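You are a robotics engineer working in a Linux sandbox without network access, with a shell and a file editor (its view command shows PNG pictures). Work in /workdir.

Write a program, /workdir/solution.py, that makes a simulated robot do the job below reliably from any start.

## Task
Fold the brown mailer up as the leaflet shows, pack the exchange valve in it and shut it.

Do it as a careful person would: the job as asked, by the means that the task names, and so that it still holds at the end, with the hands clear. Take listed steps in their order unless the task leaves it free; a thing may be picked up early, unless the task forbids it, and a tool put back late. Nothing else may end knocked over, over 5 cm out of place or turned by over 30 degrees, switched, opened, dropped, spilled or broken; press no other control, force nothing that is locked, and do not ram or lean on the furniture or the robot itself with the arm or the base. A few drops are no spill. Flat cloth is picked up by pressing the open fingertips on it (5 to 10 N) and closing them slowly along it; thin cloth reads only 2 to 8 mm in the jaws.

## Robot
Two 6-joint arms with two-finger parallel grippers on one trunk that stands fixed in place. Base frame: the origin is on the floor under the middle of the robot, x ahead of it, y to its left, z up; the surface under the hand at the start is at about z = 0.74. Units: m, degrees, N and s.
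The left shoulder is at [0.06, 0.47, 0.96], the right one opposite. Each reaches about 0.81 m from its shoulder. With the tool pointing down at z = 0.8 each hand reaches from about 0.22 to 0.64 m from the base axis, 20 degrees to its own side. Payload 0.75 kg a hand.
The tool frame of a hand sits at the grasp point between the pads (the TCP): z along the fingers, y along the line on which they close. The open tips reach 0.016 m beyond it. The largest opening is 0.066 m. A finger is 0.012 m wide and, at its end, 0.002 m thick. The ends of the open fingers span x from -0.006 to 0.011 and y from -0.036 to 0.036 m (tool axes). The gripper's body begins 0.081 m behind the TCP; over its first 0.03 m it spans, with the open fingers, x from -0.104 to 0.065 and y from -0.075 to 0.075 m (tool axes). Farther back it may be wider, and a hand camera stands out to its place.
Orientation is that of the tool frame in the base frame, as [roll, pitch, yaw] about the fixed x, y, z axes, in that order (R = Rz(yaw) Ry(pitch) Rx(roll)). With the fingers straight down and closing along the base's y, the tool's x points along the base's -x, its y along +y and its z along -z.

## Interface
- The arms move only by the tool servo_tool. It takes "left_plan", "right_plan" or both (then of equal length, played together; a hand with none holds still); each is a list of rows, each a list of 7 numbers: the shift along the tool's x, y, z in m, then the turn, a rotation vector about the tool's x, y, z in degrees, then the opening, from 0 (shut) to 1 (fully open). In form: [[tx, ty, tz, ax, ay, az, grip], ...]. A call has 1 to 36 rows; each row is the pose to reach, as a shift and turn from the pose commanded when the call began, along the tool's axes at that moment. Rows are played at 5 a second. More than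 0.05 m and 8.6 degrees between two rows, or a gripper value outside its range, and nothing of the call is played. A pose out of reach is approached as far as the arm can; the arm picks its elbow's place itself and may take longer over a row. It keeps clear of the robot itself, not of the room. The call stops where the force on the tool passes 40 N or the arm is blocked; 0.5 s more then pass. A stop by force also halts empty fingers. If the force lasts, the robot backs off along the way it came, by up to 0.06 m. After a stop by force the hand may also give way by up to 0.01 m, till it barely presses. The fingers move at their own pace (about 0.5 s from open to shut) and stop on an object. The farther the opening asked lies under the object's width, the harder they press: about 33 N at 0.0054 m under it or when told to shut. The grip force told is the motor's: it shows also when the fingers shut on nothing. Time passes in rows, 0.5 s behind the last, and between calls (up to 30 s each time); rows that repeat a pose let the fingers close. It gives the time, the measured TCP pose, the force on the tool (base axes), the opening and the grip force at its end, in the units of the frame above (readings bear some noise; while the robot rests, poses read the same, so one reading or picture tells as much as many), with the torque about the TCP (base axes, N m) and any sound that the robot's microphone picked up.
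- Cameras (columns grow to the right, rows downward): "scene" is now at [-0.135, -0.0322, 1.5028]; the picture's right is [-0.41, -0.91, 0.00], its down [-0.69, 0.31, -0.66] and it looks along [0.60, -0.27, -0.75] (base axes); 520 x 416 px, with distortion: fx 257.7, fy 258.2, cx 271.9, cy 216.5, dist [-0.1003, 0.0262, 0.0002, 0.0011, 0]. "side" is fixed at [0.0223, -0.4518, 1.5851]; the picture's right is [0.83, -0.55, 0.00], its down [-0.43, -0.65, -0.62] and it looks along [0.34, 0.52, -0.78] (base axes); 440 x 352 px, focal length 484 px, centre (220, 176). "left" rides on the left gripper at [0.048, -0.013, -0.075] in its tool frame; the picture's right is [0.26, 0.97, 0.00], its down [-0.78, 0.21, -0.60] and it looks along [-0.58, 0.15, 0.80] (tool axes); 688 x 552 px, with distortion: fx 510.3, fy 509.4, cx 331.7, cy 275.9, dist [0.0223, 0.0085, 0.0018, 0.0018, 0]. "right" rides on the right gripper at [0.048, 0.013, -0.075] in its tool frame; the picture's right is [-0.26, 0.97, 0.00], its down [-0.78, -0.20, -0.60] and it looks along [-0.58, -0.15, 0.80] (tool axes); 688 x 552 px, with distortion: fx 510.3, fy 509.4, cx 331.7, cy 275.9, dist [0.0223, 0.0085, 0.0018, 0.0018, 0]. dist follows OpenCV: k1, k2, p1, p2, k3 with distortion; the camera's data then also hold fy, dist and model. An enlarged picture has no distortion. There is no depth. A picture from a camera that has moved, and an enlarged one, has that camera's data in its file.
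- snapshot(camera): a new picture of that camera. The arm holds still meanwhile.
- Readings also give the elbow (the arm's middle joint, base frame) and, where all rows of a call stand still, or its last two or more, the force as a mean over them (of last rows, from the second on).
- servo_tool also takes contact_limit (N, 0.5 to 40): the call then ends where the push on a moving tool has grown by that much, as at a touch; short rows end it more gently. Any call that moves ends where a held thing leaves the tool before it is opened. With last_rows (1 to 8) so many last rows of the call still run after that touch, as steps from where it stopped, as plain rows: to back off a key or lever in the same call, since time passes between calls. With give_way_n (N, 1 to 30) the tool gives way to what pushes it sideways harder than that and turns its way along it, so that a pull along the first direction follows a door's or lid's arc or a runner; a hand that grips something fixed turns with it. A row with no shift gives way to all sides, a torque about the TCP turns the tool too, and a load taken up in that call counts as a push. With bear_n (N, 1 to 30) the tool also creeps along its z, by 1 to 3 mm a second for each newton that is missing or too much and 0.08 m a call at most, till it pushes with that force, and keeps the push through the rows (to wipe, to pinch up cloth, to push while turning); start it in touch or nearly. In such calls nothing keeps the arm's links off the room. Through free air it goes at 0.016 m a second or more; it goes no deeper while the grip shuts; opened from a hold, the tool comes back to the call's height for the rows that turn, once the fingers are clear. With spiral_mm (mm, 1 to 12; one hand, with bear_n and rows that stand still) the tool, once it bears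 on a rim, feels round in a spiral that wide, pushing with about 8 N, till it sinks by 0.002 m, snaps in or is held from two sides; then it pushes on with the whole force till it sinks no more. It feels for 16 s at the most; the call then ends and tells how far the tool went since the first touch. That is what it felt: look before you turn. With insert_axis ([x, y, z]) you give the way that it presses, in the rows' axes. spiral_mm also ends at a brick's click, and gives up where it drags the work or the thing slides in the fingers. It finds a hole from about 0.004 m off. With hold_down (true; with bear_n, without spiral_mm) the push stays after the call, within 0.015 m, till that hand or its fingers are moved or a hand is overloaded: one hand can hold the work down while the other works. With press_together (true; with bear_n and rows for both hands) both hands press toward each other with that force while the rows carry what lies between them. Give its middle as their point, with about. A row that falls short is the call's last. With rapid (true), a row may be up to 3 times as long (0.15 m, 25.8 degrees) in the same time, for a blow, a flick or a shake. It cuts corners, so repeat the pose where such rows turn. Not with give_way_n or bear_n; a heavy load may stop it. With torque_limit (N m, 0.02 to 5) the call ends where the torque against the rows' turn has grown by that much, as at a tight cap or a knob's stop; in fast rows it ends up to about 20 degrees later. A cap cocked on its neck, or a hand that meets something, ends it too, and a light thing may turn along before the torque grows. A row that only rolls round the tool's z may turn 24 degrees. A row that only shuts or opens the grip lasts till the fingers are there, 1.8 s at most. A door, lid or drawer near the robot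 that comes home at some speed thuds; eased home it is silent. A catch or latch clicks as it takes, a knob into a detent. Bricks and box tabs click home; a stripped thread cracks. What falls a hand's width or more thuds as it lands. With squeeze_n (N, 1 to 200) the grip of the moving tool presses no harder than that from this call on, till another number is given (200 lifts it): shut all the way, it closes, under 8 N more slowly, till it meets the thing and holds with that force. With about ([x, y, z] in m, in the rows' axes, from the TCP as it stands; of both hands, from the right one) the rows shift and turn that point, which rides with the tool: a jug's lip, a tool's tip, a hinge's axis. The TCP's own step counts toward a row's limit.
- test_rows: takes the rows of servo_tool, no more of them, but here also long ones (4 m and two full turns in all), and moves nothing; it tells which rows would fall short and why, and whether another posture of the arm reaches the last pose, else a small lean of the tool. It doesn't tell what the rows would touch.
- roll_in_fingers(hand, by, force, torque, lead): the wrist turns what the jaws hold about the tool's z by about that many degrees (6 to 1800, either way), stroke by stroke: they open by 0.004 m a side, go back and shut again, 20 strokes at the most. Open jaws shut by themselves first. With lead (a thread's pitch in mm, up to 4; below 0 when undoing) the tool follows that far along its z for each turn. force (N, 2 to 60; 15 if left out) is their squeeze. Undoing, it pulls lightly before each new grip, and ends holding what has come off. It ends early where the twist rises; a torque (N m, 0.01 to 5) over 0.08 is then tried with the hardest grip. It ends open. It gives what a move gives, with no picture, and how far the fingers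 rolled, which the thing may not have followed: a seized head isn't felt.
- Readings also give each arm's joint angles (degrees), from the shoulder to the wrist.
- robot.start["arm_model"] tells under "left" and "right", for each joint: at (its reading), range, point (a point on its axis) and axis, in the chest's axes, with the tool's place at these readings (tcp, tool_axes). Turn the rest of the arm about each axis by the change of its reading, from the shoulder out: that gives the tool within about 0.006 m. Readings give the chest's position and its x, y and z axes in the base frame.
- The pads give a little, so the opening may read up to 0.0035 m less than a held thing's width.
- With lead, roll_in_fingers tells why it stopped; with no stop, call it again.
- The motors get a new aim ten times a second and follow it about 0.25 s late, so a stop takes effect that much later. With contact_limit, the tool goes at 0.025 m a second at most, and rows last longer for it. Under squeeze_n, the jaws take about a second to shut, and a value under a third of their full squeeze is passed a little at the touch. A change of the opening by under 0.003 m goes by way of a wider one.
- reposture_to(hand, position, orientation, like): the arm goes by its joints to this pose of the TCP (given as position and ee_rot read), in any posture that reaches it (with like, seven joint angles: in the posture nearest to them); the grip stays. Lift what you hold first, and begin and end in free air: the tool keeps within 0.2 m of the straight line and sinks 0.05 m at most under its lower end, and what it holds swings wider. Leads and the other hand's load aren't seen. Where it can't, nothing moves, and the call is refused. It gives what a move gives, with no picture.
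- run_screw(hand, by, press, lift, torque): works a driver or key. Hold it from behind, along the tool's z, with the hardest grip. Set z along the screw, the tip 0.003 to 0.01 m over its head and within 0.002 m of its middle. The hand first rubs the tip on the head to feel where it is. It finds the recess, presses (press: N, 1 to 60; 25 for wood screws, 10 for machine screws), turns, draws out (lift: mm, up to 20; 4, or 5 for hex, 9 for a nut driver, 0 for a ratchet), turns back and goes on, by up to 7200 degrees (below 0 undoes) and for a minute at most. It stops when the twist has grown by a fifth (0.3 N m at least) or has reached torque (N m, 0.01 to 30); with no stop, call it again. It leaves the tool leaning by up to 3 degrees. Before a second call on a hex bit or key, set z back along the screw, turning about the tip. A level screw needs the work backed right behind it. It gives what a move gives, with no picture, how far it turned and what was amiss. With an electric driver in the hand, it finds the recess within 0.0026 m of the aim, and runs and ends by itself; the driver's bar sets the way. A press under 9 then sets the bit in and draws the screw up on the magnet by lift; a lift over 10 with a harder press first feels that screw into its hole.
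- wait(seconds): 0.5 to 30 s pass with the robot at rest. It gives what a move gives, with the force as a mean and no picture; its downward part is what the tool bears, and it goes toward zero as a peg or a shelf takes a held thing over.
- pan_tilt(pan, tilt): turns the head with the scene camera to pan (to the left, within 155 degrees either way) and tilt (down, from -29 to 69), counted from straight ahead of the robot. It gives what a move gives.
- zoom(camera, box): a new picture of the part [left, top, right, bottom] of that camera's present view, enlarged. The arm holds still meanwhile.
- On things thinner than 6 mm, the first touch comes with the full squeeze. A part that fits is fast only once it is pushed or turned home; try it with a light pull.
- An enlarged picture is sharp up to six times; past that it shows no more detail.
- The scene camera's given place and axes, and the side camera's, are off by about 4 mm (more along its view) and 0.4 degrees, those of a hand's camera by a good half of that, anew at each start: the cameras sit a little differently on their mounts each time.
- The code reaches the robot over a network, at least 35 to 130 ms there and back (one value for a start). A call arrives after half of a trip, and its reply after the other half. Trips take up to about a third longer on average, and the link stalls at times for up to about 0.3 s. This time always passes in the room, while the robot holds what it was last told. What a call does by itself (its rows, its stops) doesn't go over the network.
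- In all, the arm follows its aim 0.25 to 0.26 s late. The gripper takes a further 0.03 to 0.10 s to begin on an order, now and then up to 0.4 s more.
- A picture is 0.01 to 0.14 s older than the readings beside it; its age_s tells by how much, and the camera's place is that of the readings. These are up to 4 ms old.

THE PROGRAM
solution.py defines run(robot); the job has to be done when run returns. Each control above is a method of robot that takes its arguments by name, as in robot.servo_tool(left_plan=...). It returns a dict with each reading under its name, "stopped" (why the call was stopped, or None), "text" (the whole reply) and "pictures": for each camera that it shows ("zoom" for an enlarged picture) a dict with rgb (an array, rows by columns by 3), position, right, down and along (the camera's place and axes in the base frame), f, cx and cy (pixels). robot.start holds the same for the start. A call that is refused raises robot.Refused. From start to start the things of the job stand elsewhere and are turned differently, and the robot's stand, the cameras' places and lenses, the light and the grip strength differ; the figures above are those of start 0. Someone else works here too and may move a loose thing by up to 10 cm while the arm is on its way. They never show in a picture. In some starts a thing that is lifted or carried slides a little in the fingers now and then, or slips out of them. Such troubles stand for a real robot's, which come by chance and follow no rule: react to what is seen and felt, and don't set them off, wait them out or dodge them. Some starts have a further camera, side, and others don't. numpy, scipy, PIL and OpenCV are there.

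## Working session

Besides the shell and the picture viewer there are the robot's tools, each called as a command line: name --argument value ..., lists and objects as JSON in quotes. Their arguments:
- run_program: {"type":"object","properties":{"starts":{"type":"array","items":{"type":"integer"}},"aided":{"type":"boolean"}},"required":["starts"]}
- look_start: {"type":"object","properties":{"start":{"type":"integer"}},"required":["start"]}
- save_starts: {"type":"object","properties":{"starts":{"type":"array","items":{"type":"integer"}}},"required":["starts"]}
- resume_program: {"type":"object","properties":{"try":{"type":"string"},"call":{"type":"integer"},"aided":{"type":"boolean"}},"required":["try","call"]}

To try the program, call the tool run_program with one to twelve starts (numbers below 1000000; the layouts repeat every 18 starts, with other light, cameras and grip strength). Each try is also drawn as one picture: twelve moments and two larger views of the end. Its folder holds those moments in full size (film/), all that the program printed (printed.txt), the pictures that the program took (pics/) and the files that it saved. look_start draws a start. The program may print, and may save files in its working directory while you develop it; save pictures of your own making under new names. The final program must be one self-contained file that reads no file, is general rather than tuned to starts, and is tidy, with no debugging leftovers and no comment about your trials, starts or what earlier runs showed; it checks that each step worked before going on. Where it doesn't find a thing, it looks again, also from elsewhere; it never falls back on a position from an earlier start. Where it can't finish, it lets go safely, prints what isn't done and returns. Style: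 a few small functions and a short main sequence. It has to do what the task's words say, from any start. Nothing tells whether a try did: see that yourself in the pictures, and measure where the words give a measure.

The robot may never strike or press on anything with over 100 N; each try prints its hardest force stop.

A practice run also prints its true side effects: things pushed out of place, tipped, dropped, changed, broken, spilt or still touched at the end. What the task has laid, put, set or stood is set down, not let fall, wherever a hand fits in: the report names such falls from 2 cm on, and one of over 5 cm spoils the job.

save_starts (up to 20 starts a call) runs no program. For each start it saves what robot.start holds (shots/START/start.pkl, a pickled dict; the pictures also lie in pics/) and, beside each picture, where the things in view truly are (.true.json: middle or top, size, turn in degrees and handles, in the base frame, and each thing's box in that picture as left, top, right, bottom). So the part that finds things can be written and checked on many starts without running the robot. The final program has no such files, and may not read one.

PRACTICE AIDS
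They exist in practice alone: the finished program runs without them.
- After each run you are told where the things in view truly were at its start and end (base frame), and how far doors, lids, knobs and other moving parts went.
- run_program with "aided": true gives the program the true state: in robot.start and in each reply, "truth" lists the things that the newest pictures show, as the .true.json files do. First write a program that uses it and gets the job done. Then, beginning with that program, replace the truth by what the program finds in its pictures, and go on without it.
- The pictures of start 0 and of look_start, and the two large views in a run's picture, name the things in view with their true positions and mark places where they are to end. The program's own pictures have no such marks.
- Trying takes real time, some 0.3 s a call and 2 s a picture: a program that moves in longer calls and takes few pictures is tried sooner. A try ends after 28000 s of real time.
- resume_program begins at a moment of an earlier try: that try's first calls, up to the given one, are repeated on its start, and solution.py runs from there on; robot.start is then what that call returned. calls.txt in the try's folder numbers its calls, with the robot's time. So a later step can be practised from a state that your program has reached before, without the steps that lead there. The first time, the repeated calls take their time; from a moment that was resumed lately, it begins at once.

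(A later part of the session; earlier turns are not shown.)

```bash
cd /workdir; ls; ls p w; cat mk; wc -l p/*.py
```

```text
__pycache__
mk
p
pics
runs
shots
solution.py
start0
w
p:
a_base.py
c_steps.py
dev.py
e1.py
e2.py
e3.py
e4.py
e5.py

w:
a.png
b.png
c4.py
cal1.py
cal2.py
clear.py
dry.py
e1.py
e2.py
e3.py
e4.py
e5.py
e6.py
e7.py
e8.py
e9.py
fit.py
fr.py
fr2.py
leaf.png
lib.py
lib2.py
m1.py
m2.py
pr.sh
scenes0.png
scenes1.png
scenes2.png
st.py
t.py
t2.py
top.py
vis.py
z.py
#!/bin/bash
# mk file.py [run call]
cd /workdir; cat p/a_base.py $(ls p/b_*.py 2>/dev/null) p/dev.py p/c_steps.py "$1" > solution.py
if [ -n "$2" ]; then python -c "
import pickle,base64,glob
d=glob.glob('runs/%03d_*'%int('$2'))[0]; print('RESUME=',base64.b64encode(pickle.load(open(d+'/states.pkl','rb'))[$3]))" >> solution.py; fi
python -m py_compile solution.py
  303 p/a_base.py
  366 p/c_steps.py
   71 p/dev.py
   30 p/e1.py
   31 p/e2.py
    7 p/e3.py
   10 p/e4.py
    3 p/e5.py
  821 total
```

```bash
cd /workdir; cat p/a_base.py
```

```text
"""Folds the roll-end mailer as its leaflet shows, packs the exchange valve and shuts the lid.

Lengths are in mm and angles in degrees. Most poses are given in the box frame: its origin is on the
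table under the middle of the box's bottom, X points to the right, Y to the lid and Z up.
"""
import re

import cv2
import numpy as np
from scipy.optimize import least_squares
from scipy.spatial import cKDTree
from scipy.spatial.transform import Rotation

TABLE = 740.0
LEFT, RIGHT = -1, 1
SIDES = (LEFT, RIGHT)
NAME = {LEFT: 'left', RIGHT: 'right'}


class Trouble(Exception):
    """A step did not go as it should."""


# ---------------------------------------------------------------- poses

def vec(*values):
    return np.array(values, float)


def unit(v):
    return np.asarray(v, float) / np.linalg.norm(v)


def turn(rotvec):
    return Rotation.from_rotvec(rotvec, degrees=True).as_matrix()


def rotvec(R):
    return Rotation.from_matrix(R).as_rotvec(degrees=True)


def rx(a):
    return turn([a, 0, 0])


def ry(a):
    return turn([0, a, 0])


def rz(a):
    return turn([0, 0, a])


def pose(p=(0, 0, 0), R=np.eye(3)):
    T = np.eye(4)
    T[:3, :3], T[:3, 3] = R, p
    return T


def place(x, y, yaw):
    return pose((x, y, TABLE), rz(yaw))


def carry(T, points):
    return np.asarray(points, float) @ T[:3, :3].T + T[:3, 3]


def tool(side, out=0, back=0, spin=0):
    """Fingers down, closing along Y, camera outward; then spun, leaned outward and leaned back."""
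    return rx(-back) @ ry(side * out) @ rz(side * spin) @ np.diag([side, -side, -1.0])


# ---------------------------------------------------------------- the mailer

CARD = 3.0
WALL = [(-95, 59), (95, 59), (95, 117), (-95, 117)]
NOTCH = [(10.6, 117), (9, 111), (5, 107.5), (0, 106.3), (-5, 107.5), (-9, 111), (-10.6, 117)]
EAR = [(95, 62.4), (146, 62.4), (149.8, 66), (149.8, 99.2), (124, 113.3), (95, 115.3)]
INNER = [(163, 57), (219, 53.5), (219, 42.5), (222.3, 40.5), (222.3, 22), (219, 20)]
WING = [(87.2, 119.3), (94, 120), (100, 122.7), (106, 127), (112, 133), (124, 148.5), (136, 168),
        (136, 207.5), (87.2, 224.5)]
FLAP = [(82.5, 231.3), (82.5, 260), (81, 269), (76, 277), (69, 281.7), (60, 283)]


def panels():
    """name -> (parent, direction away from the crease, the crease's place on it, outline when flat)"""
    def rect(x0, x1, y0, y1):
        return np.array([(x0, y0), (x1, y0), (x1, y1), (x0, y1)], float)

    table = {
        'bottom': (None, (0, 0), 0, rect(-98.3, 98.3, -59, 59)),
        'front': ('bottom', (0, -1), 59, np.array(WALL[:3] + NOTCH + WALL[3:]) * (1, -1)),
        'back': ('bottom', (0, 1), 59, rect(-95, 95, 59, 117.2)),
        'lid': ('back', (0, 1), 117.2, rect(-87.2, 87.2, 117.2, 231.3)),
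        'flap': ('lid', (0, 1), 231.3, np.vstack([FLAP, np.array(FLAP[::-1]) * (-1, 1)]))}
    for s in SIDES:
        for name, parent, at, outline in (
                ('front ear', 'front', 95, np.array(EAR) * (1, -1)),
                ('back ear', 'back', 95, np.array(EAR)),
                ('outer', 'bottom', 98.3, rect(98.3, 156.4, -60.5, 60.5)),
                ('top', ('outer', s), 156.4, rect(156.4, 163, -57, 57)),
                ('inner', ('top', s), 163, np.vstack([INNER, np.array(INNER[::-1]) * (1, -1)])),
                ('wing', 'lid', 87.2, np.array(WING))):
            table[name, s] = (parent, (s, 0), at, outline * (s, 1))
    return table


PANELS = panels()


def folded(name, angles):
    """Takes a panel from the flat blank to where it is with the creases at these angles."""
    parent, away, at, _ = PANELS[name]
    if parent is None:
        return np.eye(4)
    R = turn(vec(away[1], -away[0], 0) * angles.get(name, 0))
    crease = vec(away[0] * at, away[1] * at, CARD / 2)
    return folded(parent, angles) @ pose(crease - R @ crease, R)


# ---------------------------------------------------------------- the arms

UPPER, ELBOW_SET, FOREARM, HAND, TIP, JAWS = 300.0, 60.0, 300.0, 215.6, 16.0, 66.0
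FLANGE = ry(90)
SAG = vec(0, .17, .15, .8, .5, .5)          # degrees a joint hangs, per N m of weight
SOFT = vec(.53, .23, .215, 1, .7, 1.2)      # degrees a joint gives, per N m of load
STICK = vec(.25, .15, .42, .12, .12, .25)   # degrees a joint trails by its friction
STICK_LOAD = vec(0, .085, 0, 0, 0, 0)       # and per N m of weight
LOWEST, HIGHEST = vec(-175, -104, 2, -175, -105, -175), vec(175, 70, 178, 175, 126, 175)


def shoulder(side):
    return vec(60, -470 * side, 960)


def chain(side, q):
    """The pose of the fingertips, and a point and the axis of each joint."""
    top = shoulder(side)
    R0 = rz(side * q[0])
    R1 = R0 @ ry(q[1])
    R2 = R1 @ ry(q[2] - 90)
    R3 = R2 @ rx(side * q[3])
    R4 = R3 @ ry(q[4])
    R = R4 @ rx(side * q[5]) @ FLANGE
    elbow = top + R1 @ (ELBOW_SET, 0, UPPER)
    wrist = elbow + FOREARM * R2[:, 0]
    axes = [side * R0[:, 2], R0[:, 1], R1[:, 1], side * R2[:, 0], R3[:, 1], side * R4[:, 0]]
    return pose(wrist + HAND * R[:, 2], R), np.array([top, top, elbow, wrist, wrist, wrist]), np.array(axes)


def joints_for(side, T):
    """The two sets of joint angles that put the fingertips at T: with the wrist bent as usual, and flipped."""
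    d = T[:3, 3] - HAND * T[:3, 2] - shoulder(side)
    reach, upper = np.linalg.norm(d), np.hypot(ELBOW_SET, UPPER)
    if reach > upper + FOREARM:
        raise Trouble(f'a place is out of the {NAME[side]} arm\'s reach')
    bend = np.degrees(np.arctan2(ELBOW_SET, UPPER))
    q0 = np.degrees(np.arctan2(d[1], d[0]))
    q1 = 90 - bend - np.degrees(np.arctan2(d[2], np.hypot(d[0], d[1]))
                                + np.arccos((upper ** 2 + reach ** 2 - FOREARM ** 2) / (2 * upper * reach)))
    q2 = 180 + bend - np.degrees(np.arccos((upper ** 2 + FOREARM ** 2 - reach ** 2) / (2 * upper * FOREARM)))
    a, b, c = Rotation.from_matrix((rz(q0) @ ry(q1 + q2 - 90)).T @ T[:3, :3] @ FLANGE.T).as_euler('XYX', True)
    return np.array([(side * q0, q1, q2, side * a, b, side * c),
                     (side * q0, q1, q2, side * (a - 180 * np.sign(a)), -b, side * (c - 180 * np.sign(c)))])


def nearest(postures, q):
    return postures[np.abs(postures - q).sum(1).argmin()]


class Arm:
    """One arm: how its readings differ from the truth, and what it was last told."""

    def __init__(self, side, reading):
        self.side, self.name = side, NAME[side]
        self.offset, self.shift, self.camera_shift = np.zeros(6), np.zeros(3), np.zeros(3)
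        self.rest(reading)

    def rest(self, reading):
        """At the start and after a stop, the arm is told to be where it is."""
        self.play, self.force = np.zeros(6), np.zeros(3)
        self.q = self.read(reading)
        self.told = chain(self.side, self.q)[0]
        self.grip = min(JAWS, 1000 * reading[self.name + '_width'])

    def read(self, reading):
        rough = np.delete(reading[self.name + '_joint angles'], 2)
        R = Rotation.from_euler('xyz', reading[self.name + '_ee_rot'], degrees=True).as_matrix()
        T = pose(1000 * vec(*reading[self.name + '_position']) + TIP * R[:, 2], R)
        fine = nearest(joints_for(self.side, T), rough)
        return (fine + rough) / 2 if np.abs(fine - rough).max() < 1 else rough

    def true_pose(self, q):
        return pose(self.shift) @ chain(self.side, q + self.offset)[0]

    def solve(self, T):
        return joints_for(self.side, pose(-self.shift) @ T) - self.offset

    def order(self):
        """The pose to ask for, so that the soft joints come to rest at self.q, pushing with self.force."""
        T, points, axes = chain(self.side, self.q)
        masses = ((1, .8, points[1:3].mean(0)), (2, .7, points[2:4].mean(0)),
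                  (5, .85, points[3] + 75 * T[:3, 2] - 10 * T[:3, 0]))
        weight = sum(np.cross(axes, at - points)[:, 2] * -9.81e-3 * kg * (np.arange(6) <= last)
                     for last, kg, at in masses)
        load = np.cross(axes, T[:3, 3] - points) @ self.force / 1000
        lead = SOFT * load - SAG * weight + self.play * (STICK + STICK_LOAD * np.abs(weight))
        if np.any(self.q + lead < LOWEST) or np.any(self.q + lead > HIGHEST):
            raise Trouble(f'a joint of the {self.name} arm would reach its end')
        self.told = chain(self.side, self.q + lead)[0]
        return self.told


def tcp(T):
    return (T[:3, 3] - TIP * T[:3, 2]) / 1000


class Cell:
    """The robot with both arms, and what is known of the mailer."""

    def __init__(self, robot):
        self.robot, self.reading = robot, robot.start
        self.arms = {s: Arm(s, robot.start) for s in SIDES}
        self.box, self.angles = place(0, 0, -90), {}

    def call(self, control, **arguments):
        reply = getattr(self.robot, control)(**arguments)
        if 'left_position' in reply:
            self.reading = reply
        return reply

    def tips(self, side):
        """Where the fingertips are, in the box frame."""
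        arm = self.arms[side]
        return np.linalg.inv(self.box) @ arm.true_pose(arm.read(self.reading))

    def aim(self, side):
        """Where the fingertips were sent, in the box frame."""
        arm = self.arms[side]
        return np.linalg.inv(self.box) @ arm.true_pose(arm.q)

    def width(self, side):
        return 1000 * self.reading[NAME[side] + '_width']

    def jump(self, side, T, flip=False):
        """Goes by the joints, through free air, to a pose in the base frame; flip bends the wrist the other way."""
        arm = self.arms[side]
        q = arm.solve(T)[int(flip)]
        arm.play, arm.q, arm.force = np.sign(q - arm.read(self.reading)), q, np.zeros(3)
        T = arm.order()
        self.call('reposture_to', hand=arm.name, position=tcp(T).tolist(), like=np.insert(q, 2, 0).tolist(),
                  orientation=Rotation.from_matrix(T[:3, :3]).as_euler('xyz', True).tolist())

    def steps(self, side, way, speed):
        """Cuts a list of waypoints into rows of (pose, opening, force), all in the box frame."""
        arm, rows = self.arms[side], []
        T, grip, force = self.aim(side), arm.grip, self.box[:3, :3].T @ arm.force
        for point in way:
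            goal = point['T'] if 'T' in point else pose(point.get('p', T[:3, 3]), point.get('R', T[:3, :3]))
            shift = goal[:3, 3] + point.get('by', 0) - T[:3, 3]
            spin = rotvec(T[:3, :3].T @ goal[:3, :3])
            opening, push = point.get('grip', grip) - grip, np.subtract(point.get('force', force), force)
            count = max(point.get('rows', 1), int(np.ceil(max(
                np.linalg.norm(shift) * 5 / point.get('speed', speed) + np.linalg.norm(push) / 10,
                np.linalg.norm(spin) / 6.5 + np.linalg.norm(push) / 20))))
            rows += [(pose(T[:3, 3] + shift * k, T[:3, :3] @ turn(spin * k)), grip + opening * k, force + push * k)
                     for k in np.arange(1, count + 1) / count]
            T, grip, force = rows[-1]
        return rows

    def plan(self, side, rows):
        """Turns rows into those that servo_tool takes."""
        arm = self.arms[side]
        start, plan = arm.told, []
        for T, arm.grip, force in rows:
            q = nearest(arm.solve(self.box @ T), arm.q)
            arm.play = np.clip(arm.play + (q - arm.q) / .08, -1, 1)
            arm.q, arm.force = q, self.box[:3, :3] @ force
            goal = arm.order()
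            plan.append([*(start[:3, :3].T @ (tcp(goal) - tcp(start))),
                         *rotvec(start[:3, :3].T @ goal[:3, :3]), np.clip(arm.grip / JAWS, 0, 1)])
        return np.round(plan, 6).tolist()

    def move(self, ways, speed=150, **options):
        """Moves the hands along their waypoints: dicts of T or p and R, by, grip, force, rows and speed."""
        rows = {s: self.steps(s, way, speed) for s, way in ways.items()}
        while count := max(map(len, rows.values())):
            rows = {s: own + own[-1:] * (count - len(own)) for s, own in rows.items()}
            plans = {NAME[s] + '_plan': self.plan(s, own[:36]) for s, own in rows.items()}
            stopped = self.call('servo_tool', **plans, **options)['stopped']
            if not stopped:
                rows = {s: own[36:] for s, own in rows.items()}
                continue
            # A stop leaves both arms slack where they are.
            row = int(re.search(r'in row (\d+)|$', stopped).group(1) or 36)
            left = {s: rows[s][min(row, count) - 1:] if s in rows else self.steps(s, [{}], speed) for s in SIDES}
            for arm in self.arms.values():
                arm.rest(self.reading)
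            if 'left the tool' not in stopped:
                raise Trouble(f'a move was stopped ({stopped})')
            # Card that slides between the fingers counts as a thing let go, so the way is taken up again.
            rows = {s: self.steps(s, [{}] + [dict(T=T, grip=grip, force=force) for T, grip, force in own], 200)
                    for s, own in left.items()}
```

```bash
cd /workdir; cat p/c_steps.py
```

```text
# ---------------------------------------------------------------- moves

FREE = dict(force=(0, 0, 0), rows=2)


def corner(R, grip=0, toward=(0, 0, -1)):
    """From the middle of the fingertips to the lowest inner corner of the finger that lies that way."""
    y = R[:, 1] * np.sign(R[:, 1] @ toward + 1e-9)
    return y * grip / 2 + R[:, 0] * (2.5 + 6 * np.clip(-10 * R[2, 0], -1, 1))


def rest_place(side):
    return vec(side * 290, -15, 200)


def enter(c, side, R, flip=False):
    """Takes up an orientation out at the side, where the hand has room to swing."""
    c.jump(side, c.box @ pose(rest_place(side), R), flip)


def park(c, *sides):
    c.move({s: [dict(p=rest_place(s))] for s in sides}, speed=190)


def press(c, spots, force):
    """Puts shut fingertips on the card and presses; spots gives (x, y, orientation) for each hand."""
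    ways = {}
    for s, (x, y, R) in spots.items():
        enter(c, s, R)
        p = vec(x, y, CARD + 2 * abs(R[2, 1])) - corner(R)
        ways[s] = [dict(p=p + (s * 40, 0, 120), grip=0), dict(p=p + (0, 0, 10)), dict(p=p, speed=30),
                   dict(force=(0, 0, -force), rows=3)]
    c.move(ways)


def let_go(c, *sides):
    c.move({s: [FREE, dict(by=vec(0, 0, 10), speed=50), dict(by=vec(s * 40, 0, 110)), dict(p=rest_place(s), speed=190)]
            for s in sides})


def slide(c, goal, forces):
    """Both hands move on as they are, and take the blank along."""
    step = np.linalg.inv(c.box) @ goal
    ways = {}
    for s in SIDES:
        T = step @ c.aim(s)
        rub = -.4 * forces[s][2] * unit(T[:3, 3] - c.aim(s)[:3, 3])
        ways[s] = [dict(force=forces[s] + rub, rows=3), dict(T=T, rows=20), dict(force=forces[s], rows=2)]
    c.move(ways, speed=190)
    c.box = goal


def drag(c, goal):
    """Slides the blank over the table with a fingertip on each outer side wall."""
    press(c, {s: (s * 128, 0, tool(s, 25)) for s in SIDES}, 6)
    slide(c, goal, {s: (0, 0, -6) for s in SIDES})
    let_go(c, *SIDES)


def pry(c, side, panel, spot, inward, R, push, upto):
    """Lifts a flat panel by friction: a fingertip pushes on its cut edge and swings up round the crease.

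    The other hand is pressing the blank down and takes up most of the push.
    """
    inward, spot = unit(inward), vec(*spot, 0)
    off = corner(R, 40, -inward)
    start = spot - 5 * inward - off
    c.move({side: [dict(p=start + (0, 0, 110), R=R, grip=40), dict(p=start + (0, 0, 8)),
                   dict(p=start, speed=20), dict(force=(0, 0, -5), rows=2)]})
    table = vec(0, 0, c.tips(side)[2, 3] + off[2])
    c.table = table[2]
    hold = c.box[:3, :3].T @ c.arms[-side].force
    c.move({side: [dict(p=start + table, force=4 * inward - (0, 0, 5), rows=2), dict(p=spot + table - off, rows=3),
                   dict(force=push * inward - (0, 0, 5), rows=4)],
            -side: [dict(rows=5), dict(force=hold - .6 * push * inward, rows=4)]})
    tell(c,'push %.1f'%table[2],SIDES)
    _, away, at, outline = PANELS[panel]
    peak = 2 * np.ptp(outline @ away[::-1]) / (spot[:2] @ away - at)
    way = [dict(force=push * inward, rows=2)]
    for a in range(3, upto + 1, 3):
        T = folded(panel, {**c.angles, panel: a})
        lift = peak * np.interp(a, (0, 15, 25, 45), (.3, 1, 1, .55))
        way.append(dict(p=carry(T, spot) + table - off, force=T[:3, :3] @ (push * inward + (0, 0, lift))))
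    c.move({side: way}); tell(c,'pried',SIDES)
    c.move({-side: [dict(force=hold, rows=2)], side: [FREE]})


def scoop(side, lean, back=0):
    """Closing along X with the camera to the back, leaned so that the outer finger is a ramp."""
    return ry(side * lean) @ tool(side, 0, back, 90)


def wing_grasp(back, wing, depth=111):
    T = folded(('wing', LEFT), {'back': back, ('wing', LEFT): wing})
    return T @ pose((-depth, 190, CARD / 2), rx(-90) @ tool(LEFT, 78))


def raise_wing(c):
    press(c, {RIGHT: (-5, 185, tool(RIGHT, 35, -15, 0))}, 15)
    enter(c, LEFT, scoop(LEFT, 35), flip=True)
    pry(c, LEFT, ('wing', LEFT), (-136, 188), (1, 0, 0), scoop(LEFT, 35), 13, 39)
    c.call('wait', seconds=2)
    c.move({LEFT: [FREE, dict(by=vec(-25, 0, 0)), dict(by=vec(-30, 0, 100)), dict(p=rest_place(LEFT))]})
    let_go(c, RIGHT)


def fold_back(c):
    press(c, {RIGHT: (-30, -12, tool(RIGHT, 25, -3, 15))}, 15)
    T = wing_grasp(0, 36)
    R = T[:3, :3]
    under = vec(-112, 190, 1) - corner(R, 30)
    enter(c, LEFT, R, flip=True)
    c.move({LEFT: [dict(p=under + (-45, 0, 70), grip=30), dict(p=under + (-40, 0, 8)), dict(p=under + (-35, 0, 0), speed=30),
                   dict(p=under, speed=50), dict(T=T, grip=0, rows=5), dict(rows=2)]})
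    tell(c,'pinch',SIDES)

    def at(a, lift, down):
        return dict(T=wing_grasp(a, np.interp(a, (10, 45, 90, 145), (36, 3, 0, -18))), force=rx(a) @ (0, -down, lift))

    c.move({LEFT: [at(a, np.interp(a, (0, 15, 25, 45), (.5, 3, 3, 1.6)), -1) for a in range(3, 82, 3)]}); tell(c,'80',SIDES)
    slide(c, place(420, 0, -90), {LEFT: (0, -1.5, 0), RIGHT: (0, 0, -6)}); tell(c,'slid',SIDES)
    c.move({LEFT: [at(81, 1.5, 4)]})
    let_go(c, RIGHT)
    c.move({LEFT: [at(a, 1.5, np.interp(a, (95, 152), (5, 2))) for a in range(84, 153, 4)]}); tell(c,'over',[LEFT])
    c.call('wait', seconds=8)
    c.move({LEFT: [at(a, 0, 3) for a in range(148, 87, -6)] + [at(85, 0, 0), dict(grip=40, rows=3), dict(by=vec(-70, 0, 0))]}); tell(c,'off',[LEFT])
    park(c, LEFT)


def tipped(angle):
    """The blank tipped up about its back crease."""
    R = rx(-angle)
    return pose((0, 59, 0) - R @ (0, 59, 0), R)


def raise_front(c):
    hold = wing_grasp(c.angles['back'], 5)
    enter(c, LEFT, hold[:3, :3], flip=True)
    c.move({LEFT: [dict(p=hold[:3, 3] - (70, 0, 0), grip=45), dict(T=hold, speed=80), dict(grip=0, rows=6), dict(rows=2)]
            + [dict(T=tipped(a) @ hold) for a in range(3, 31, 3)]}); tell(c,'tipped',[LEFT])

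    def at(tip, a, down=0):
        T = tipped(tip) @ folded('front', {'front': a}) @ pose((40, -84, CARD / 2), rx(90) @ tool(RIGHT))
        return dict(T=T, force=(0, 0, -down))

    T = at(15, 21)['T']
    enter(c, RIGHT, T[:3, :3])
    c.move({RIGHT: [dict(p=T[:3, 3] + (190, 25, 80), grip=JAWS), dict(p=T[:3, 3] + (140, 12, 8)), dict(T=T), dict(grip=0, rows=6), dict(rows=2)]})
    tell(c,'both',SIDES)
    c.move({RIGHT: [at(15 - k, 21 + 3 * k, 3) for k in range(1, 16)],
             LEFT: [dict(T=wing_grasp(c.angles['back'] - 30 + 2.8 * k, 5)) for k in range(1, 16)]})
    c.move({LEFT: [dict(T=wing_grasp(86, 5)), dict(grip=45, rows=3), dict(by=vec(-70, 0, 0)), dict(p=rest_place(LEFT))]})
    c.move({RIGHT: [at(0, a, 3) for a in range(69, 109, 3)]})
    c.call('wait', seconds=2)
    c.move({RIGHT: [at(0, a, 1) for a in range(100, 59, -5)] + [dict(grip=25, force=(0, 0, 0), rows=3), dict(by=vec(0, -22, 40)),
                    dict(by=vec(60, 0, 80)), dict(p=rest_place(RIGHT))]})


def fold_front(c):
    press(c, {RIGHT: (105, 18, tool(RIGHT, 38, 0))}, 12)
    R = tool(LEFT, 10, -20)
    enter(c, LEFT, R)

    def at(a, push=0):
        T = folded('front', {'front': a})
        return dict(p=carry(T, (35, -104, 0)) - corner(R, 25, (0, -1, 0)), force=T[:3, 2] * push)

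    first = at(30)['p']
    c.move({LEFT: [dict(p=(-120, -130, 150), grip=25), dict(p=first + (0, 0, 60)), dict(p=first, speed=80)]
            + [at(a, 3.5 * (a > 45)) for a in range(35, 144, 6)]}); tell(c,'over',SIDES)
    c.call('wait', seconds=8)
    c.move({LEFT: [at(a) for a in range(130, 69, -15)]
            + [dict(by=vec(0, -10, 45)), dict(p=(-150, -110, 150)), dict(p=rest_place(LEFT))]})
    let_go(c, RIGHT)


def fold_ears(c, s):
    for wall, y, R, upto in (('back', 92, tool(s, 58), 140), ('front', -90, tool(s, 20, 0, 45), 150)):
        ear = (wall + ' ear', s)

        def at(a, push=0):
            T = folded(ear, {**c.angles, ear: a})
            swing = np.interp(a, (30, 140), (0, -35 * s * (wall == 'back')))
            return dict(p=carry(T, (s * 134, y, -6)), R=rz(swing) @ R, force=T[:3, 2] * push)

        enter(c, s, R, flip=wall == 'back')
        first = at(-15)['p']
        c.move({s: [dict(p=first + (s * 60, 0, 70 if wall == 'back' else 110), grip=0), dict(p=first + (s * 25, 0, 15)),
                    dict(p=first)] + [at(a, 1.5) for a in range(0, upto + 1, 10)]}, speed=100)
        tell(c,wall,[s]); c.call('wait', seconds=6)
        c.move({s: [at(a) for a in range(upto - 15, 59, -15)] + [dict(by=vec(s * 50, 0, 60)), dict(p=rest_place(s))]})


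def hold_down(c, side):
    press(c, {side: (side * 22, -20, tool(side, 32, 0, 70))}, 22)


def square_walls(c, s):
    R = tool(s, 35)
    enter(c, s, R)
    c.move({s: [dict(p=(s * 175, 115, 135), grip=0), dict(p=(s * 118, 115, 125)), dict(p=(s * 118, 53, 125), speed=60), dict(rows=3),
                dict(p=(s * 118, 80, 125), speed=30), dict(p=(s * 175, 80, 135)), dict(p=(s * 140, -100, 90)), dict(p=(s * 80, -100, 42)),
                dict(p=(s * 80, -61, 42), speed=60), dict(rows=3), dict(p=(s * 80, -75, 42), speed=30), dict(p=(s * 140, -85, 90)), dict(p=rest_place(s))]})


def fold_side(c, s):
    inner, top, outer = ('inner', s), ('top', s), ('outer', s)

    def hand(lean):
        return ry(s * lean) @ tool(s, 0, np.interp(lean, (5, 45), (12, 0)), 90)

    enter(c, s, hand(45), flip=True)
    pry(c, s, inner, (s * 219, 0), (-s, 0, 0), hand(45), 13, 48)
    c.move({s: [FREE, dict(by=vec(s * 45, 0, 5))]})
    tell(c,'free')

    def at(o, m, r, lean, push=0, gap=None):
        T = folded(inner, {outer: o, top: m / 2, inner: m / 2})
        p, R = carry(T, (s * (163 + r), -30, 0)), hand(lean)
        grip = 0 if gap is None else (99.8 + gap - s * p[0]) / np.cos(np.radians(lean))
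        return dict(p=p - corner(R, grip, (-s, 0, 0)), R=R, grip=grip, force=T[:3, 2] * push)

    way = [dict(p=(s * 235, -30, 8), grip=0, R=hand(50)), dict(p=(s * 208, -30, 7), speed=40)]
    way += [at(o, 30, np.interp(o, (0, 45), (48, 38)), 50, 1.5) for o in range(6, 91, 6)]
    c.move({s: way}); tell(c,'outer up',[s])
    roll(c,s)


def roll(c, s):
    def hand(lean):
        return ry(s * lean) @ tool(s, 0, np.interp(lean, (5, 45), (12, 0)), 90)

    def at(outer, top, inner, r, lean=50, push=0, gap=None, drag=0):
        T = folded(('inner', s), {('outer', s): outer, ('top', s): top, ('inner', s): inner})
        p, R = carry(T, (s * (163 + r), -30, 0)), hand(lean)
        grip = 0 if gap is None else min(JAWS, (gap + max(0, 99.8 - s * p[0])) / np.cos(np.radians(lean)))
        return dict(p=p - corner(R, grip, (-s, 0, 0)), R=R, grip=grip, force=T[:3, :3] @ (s * drag, 0, push))

    c.move({s: [{**at(90, 8, 10, 12), 'speed': 60}] + [at(90, t, 14, 12, push=9) for t in range(16, 89, 8)]}); tell(c,'arc',[s])
    c.move({s: [dict(force=(-s * 4, 0, -22), rows=3), dict(rows=2)]}); tell(c,'bar',[s])
    c.call('wait', seconds=6); tell(c,'bar',[s])
    c.move({s: [dict(force=(0, 0, 0), rows=3), dict(by=vec(0, 0, 15), speed=60), dict(p=(s * 165, -30, 85), speed=80)]}); tell(c,'off',[s])
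    way = [{**at(40, 45, 8, 35, 45, gap=32), 'rows': 4}]
    way += [at(o, t, 10, 35, 42, 1.5, gap) for o, t, gap in ((55, 48, 30), (70, 52, 25), (82, 58, 16), (90, 66, 7))]
    c.move({s: way}); tell(c,'up',[s])
    way = []
    for m in range(85, 176, 9):
        top = np.interp(m, (76, 100, 155, 178), (66, 86, 86, 68))
        way.append(at(90, top, m - top, np.interp(m, (105, 150), (35, 45)), np.interp(m, (76, 130), (38, 0)), 3,
                      np.interp(m, (76, 110), (7, 0))))
    c.move({s: way + [dict(grip=0, by=vec(s * 2, 0, 1), rows=4), dict(rows=8)]}); fine(c,s,'pinch')
    c.move({s: [dict(rows=3), dict(force=(0, 0, -18), rows=3), dict(by=vec(0, 0, -7), speed=10), dict(rows=3)]}, squeeze_n=14); fine(c,s,'slid')
    c.move({s: [dict(force=(0, 0, 0), rows=3), dict(grip=20, rows=3), dict(rows=2)]}, squeeze_n=200); fine(c,s,'open')
    R = hand(45)
    p = vec(s * 89, -10, 62) - corner(R, 0, (-s, 0, 0))
    c.move({s: [dict(by=vec(0, 0, 70), speed=100), dict(p=p + (0, 0, 20), R=R, grip=0), dict(p=p, speed=40), dict(force=(0, 0, -25), rows=4), dict(rows=10)]}); fine(c,s,'pressed')
    let_go(c, s); fine(c,s,'off')


def over_valve(where, height):
    """The right hand's pose for gripping the valve's middle; where is the valve's pose in the box frame."""
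    yaw = (np.degrees(np.arctan2(where[1, 0], where[0, 0])) + 90) % 180 - 90
    return pose((where[0, 3], where[1, 3], height), rz(yaw) @ tool(RIGHT))


def set_valve_aside(c):
    here, there = np.linalg.inv(c.box) @ c.valve, np.linalg.inv(c.box) @ place(580, -275, -90)
    c.jump(RIGHT, c.box @ over_valve(here, 130))
    c.move({RIGHT: [dict(grip=JAWS), dict(T=over_valve(here, 12), speed=100), dict(rows=2), dict(grip=0), dict(rows=3)]}); tell(c,'grip',[RIGHT])
    c.move({RIGHT: [dict(T=over_valve(here, 28), force=(0, 0, 3), speed=50), dict(T=over_valve(there, 28)),
                    dict(T=over_valve(there, 12), force=(0, 0, 0), speed=30), dict(rows=2)]}); tell(c,'set',[RIGHT])
    c.move({RIGHT: [dict(grip=JAWS, rows=4), dict(by=vec(0, 0, 130))]})
    c.jump(RIGHT, c.box @ pose(rest_place(RIGHT), tool(RIGHT, 25)))


def on_flap(c, s, angle, down=0):
    T = folded('flap', {**c.angles, 'flap': angle}) @ pose((s * 52, 253, CARD / 2), rx(-90) @ tool(s, 58))
    return dict(T=T, force=(0, 0, -down))


def take_flap(c, s):
    T = on_flap(c, s, c.angles['flap'])['T']
    enter(c, s, T[:3, :3], flip=True)
    c.move({s: [dict(T=T @ pose((0, 0, -70)), grip=50), dict(T=T, speed=80), dict(grip=0, rows=6), dict(rows=2),
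                on_flap(c, s, c.angles['flap'], 7)]}); tell(c,'flap held',[s])


def leave_flap(c, s):
    c.move({s: [FREE, dict(grip=25, rows=3), dict(T=c.aim(s) @ pose((0, 0, -70))), dict(p=rest_place(s))]})


def fold_flap(c, s):
    c.move({s: [on_flap(c, s, a, np.interp(a, (0, 100), (8, 5))) for a in range(5, 101, 5)]}); tell(c,'100',[s])
    c.call('wait', seconds=3)
    c.move({s: [on_flap(c, s, a, 5) for a in range(94, 53, -5)]})
    c.angles['flap'] = 54


def fold_wing(c, s):
    wing = ('wing', s)

    def held(a):
        return folded(wing, {**c.angles, wing: a}) @ pose((s * 111, 190, CARD / 2), rx(-90) @ tool(s, 78))

    def squeezed(a, push=0):
        p = carry(folded(wing, {wing: a}), (s * 124, 183, 0))
        grip = p[2] + np.interp(a, (100, 130), (14, -2))
        T = folded('lid', c.angles) @ pose(p - (0, 0, grip / 2), rx(-90) @ tool(s, 78))
        return dict(T=T, grip=grip, force=(-s * push * np.sin(np.radians(a)), 0, 0))

    T = held(c.angles[wing])
    enter(c, s, T[:3, :3], flip=True)
    c.move({s: [dict(T=T @ pose((0, 0, -70)), grip=50), dict(T=T, speed=80), dict(grip=0, rows=6), dict(rows=2)]}); tell(c,'wing held',SIDES)
    if s == LEFT:
        slide(c, place(400, 0, -90), {s: (0, 0, 0), -s: (0, 0, -3)}); tell(c,'slid',SIDES)
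    c.move({s: [dict(T=held(a)) for a in range(5, 106, 5)]}); tell(c,'105',SIDES)
    c.call('wait', seconds=3)
    c.move({s: [dict(T=held(a)) for a in range(99, 53, -5)] + [dict(grip=25, rows=3), dict(T=held(54) @ pose((0, 0, -45)))]})
    c.move({s: [{**squeezed(54), 'by': vec(s * 45, 0, 0)}] + [squeezed(a, 5) for a in range(52, 153, 5)],
            -s: [dict(rows=12), dict(force=(s * 3, 0, -7), rows=5)]}, speed=100); tell(c,'155',SIDES)
    c.call('wait', seconds=7); tell(c,'155',SIDES)
    c.move({s: [squeezed(a) for a in range(140, 109, -15)] + [{**squeezed(90), 'grip': JAWS, 'by': vec(0, -6, 0), 'rows': 3},
                dict(by=vec(s * 70, 0, 0)), dict(p=rest_place(s))], -s: [dict(force=(0, 0, -5), rows=3)]})


def pack(c):
    lean = pose(R=rx(13))
    here = np.linalg.inv(c.box) @ c.valve
    yaw = np.degrees(np.arctan2(here[1, 0], here[0, 0]))
    along = pose((here[0, 3], here[1, 3], 0), rz((yaw + 90) % 180 - 90))

    def at(frame, y, z):
        return frame @ pose((0, y, z + 23), rx(13)) @ pose((0, 0, -11), tool(RIGHT))

    c.jump(RIGHT, c.box @ at(along, -25, 120))
    c.move({RIGHT: [dict(grip=JAWS), dict(T=at(along, 0, 0), speed=100), dict(rows=2), dict(grip=0), dict(rows=3)]}); tell(c,'grip',[RIGHT])
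    inside = np.eye(4)
    c.move({RIGHT: [dict(T=at(along, 0, 15), force=(0, 0, 3), speed=50), dict(T=at(inside, -22, 15), by=vec(280, 0, 0)),
                    dict(by=vec(0, 0, 65)), dict(T=at(inside, -22, 80)), dict(T=at(inside, -22, 35), speed=80),
                    dict(T=at(inside, 6, 12), speed=60), dict(T=at(inside, 6, 3), force=(0, 0, 0), speed=20), dict(rows=2)]}); tell(c,'set',[RIGHT])
    c.move({RIGHT: [dict(grip=46, rows=4), dict(T=at(inside, -2, 40), speed=60), dict(T=at(inside, -35, 80)), dict(p=rest_place(RIGHT))]})


def shut(c):
    def at(lid, flap, push=0):
        back = np.interp(lid, (0, 4, 30, 60), (c.angles['back'], 91, 90, 86))
        T = folded('flap', {'back': back, 'lid': lid, 'flap': flap})
        R = tool(LEFT, 12, np.interp(lid, (0, 55), (-22, -42)))
        return dict(p=carry(T, (30, 258, -1)), R=R, force=T[:3, :3] @ (0, np.interp(lid, (4, 20), (0, 2.5)), push))

    stop = rz(28) @ tool(RIGHT, 52)
    behind = carry(folded('back', c.angles), (55, 90, -6))
    enter(c, RIGHT, stop)
    enter(c, LEFT, at(0, 0)['R'])
    first = at(0, c.angles['flap'] - 5)['p']
    c.move({RIGHT: [dict(p=behind + (130, 40, 40), grip=0), dict(p=behind + (0, 15, 0)), dict(p=behind, speed=30)],
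            LEFT: [dict(p=first + (-150, 0, 60), grip=0), dict(p=first + (0, 8, 20)), dict(p=first, speed=60)]}); tell(c,'ready',SIDES)
    way = [at(4, 58, 2), at(7, 72, 3), at(10, 88, 5)] + [at(a, np.interp(a, (10, 30, 60, 70, 82), (88, 98, 106, 106, 97)), 5) for a in range(14, 83, 4)]
    trace(c, {LEFT: way, RIGHT: [dict(rows=14), dict(force=(0, -3, 0), rows=6)]}, 3, speed=100)
    c.call('wait', seconds=3); tell(c,'in',[LEFT])
    c.move({LEFT: [dict(force=(0, 0, -2), rows=3), dict(by=vec(0, -18, 10), speed=30)], RIGHT: [FREE]}); tell(c,'let',[LEFT])
    c.move({LEFT: [dict(by=vec(0, 0, 45)), dict(p=(0, -35, 120), R=tool(LEFT, 12, -35)), dict(p=(0, -40, 61), speed=50), dict(force=(0, 0, -3), rows=3), dict(rows=5)]}); tell(c,'pressed',[LEFT])
    c.move({LEFT: [FREE, dict(by=vec(0, 0, 60)), dict(p=rest_place(LEFT))],
            RIGHT: [dict(by=vec(0, 15, 0), speed=50), dict(by=vec(130, 25, 40)), dict(p=rest_place(RIGHT))]})
```

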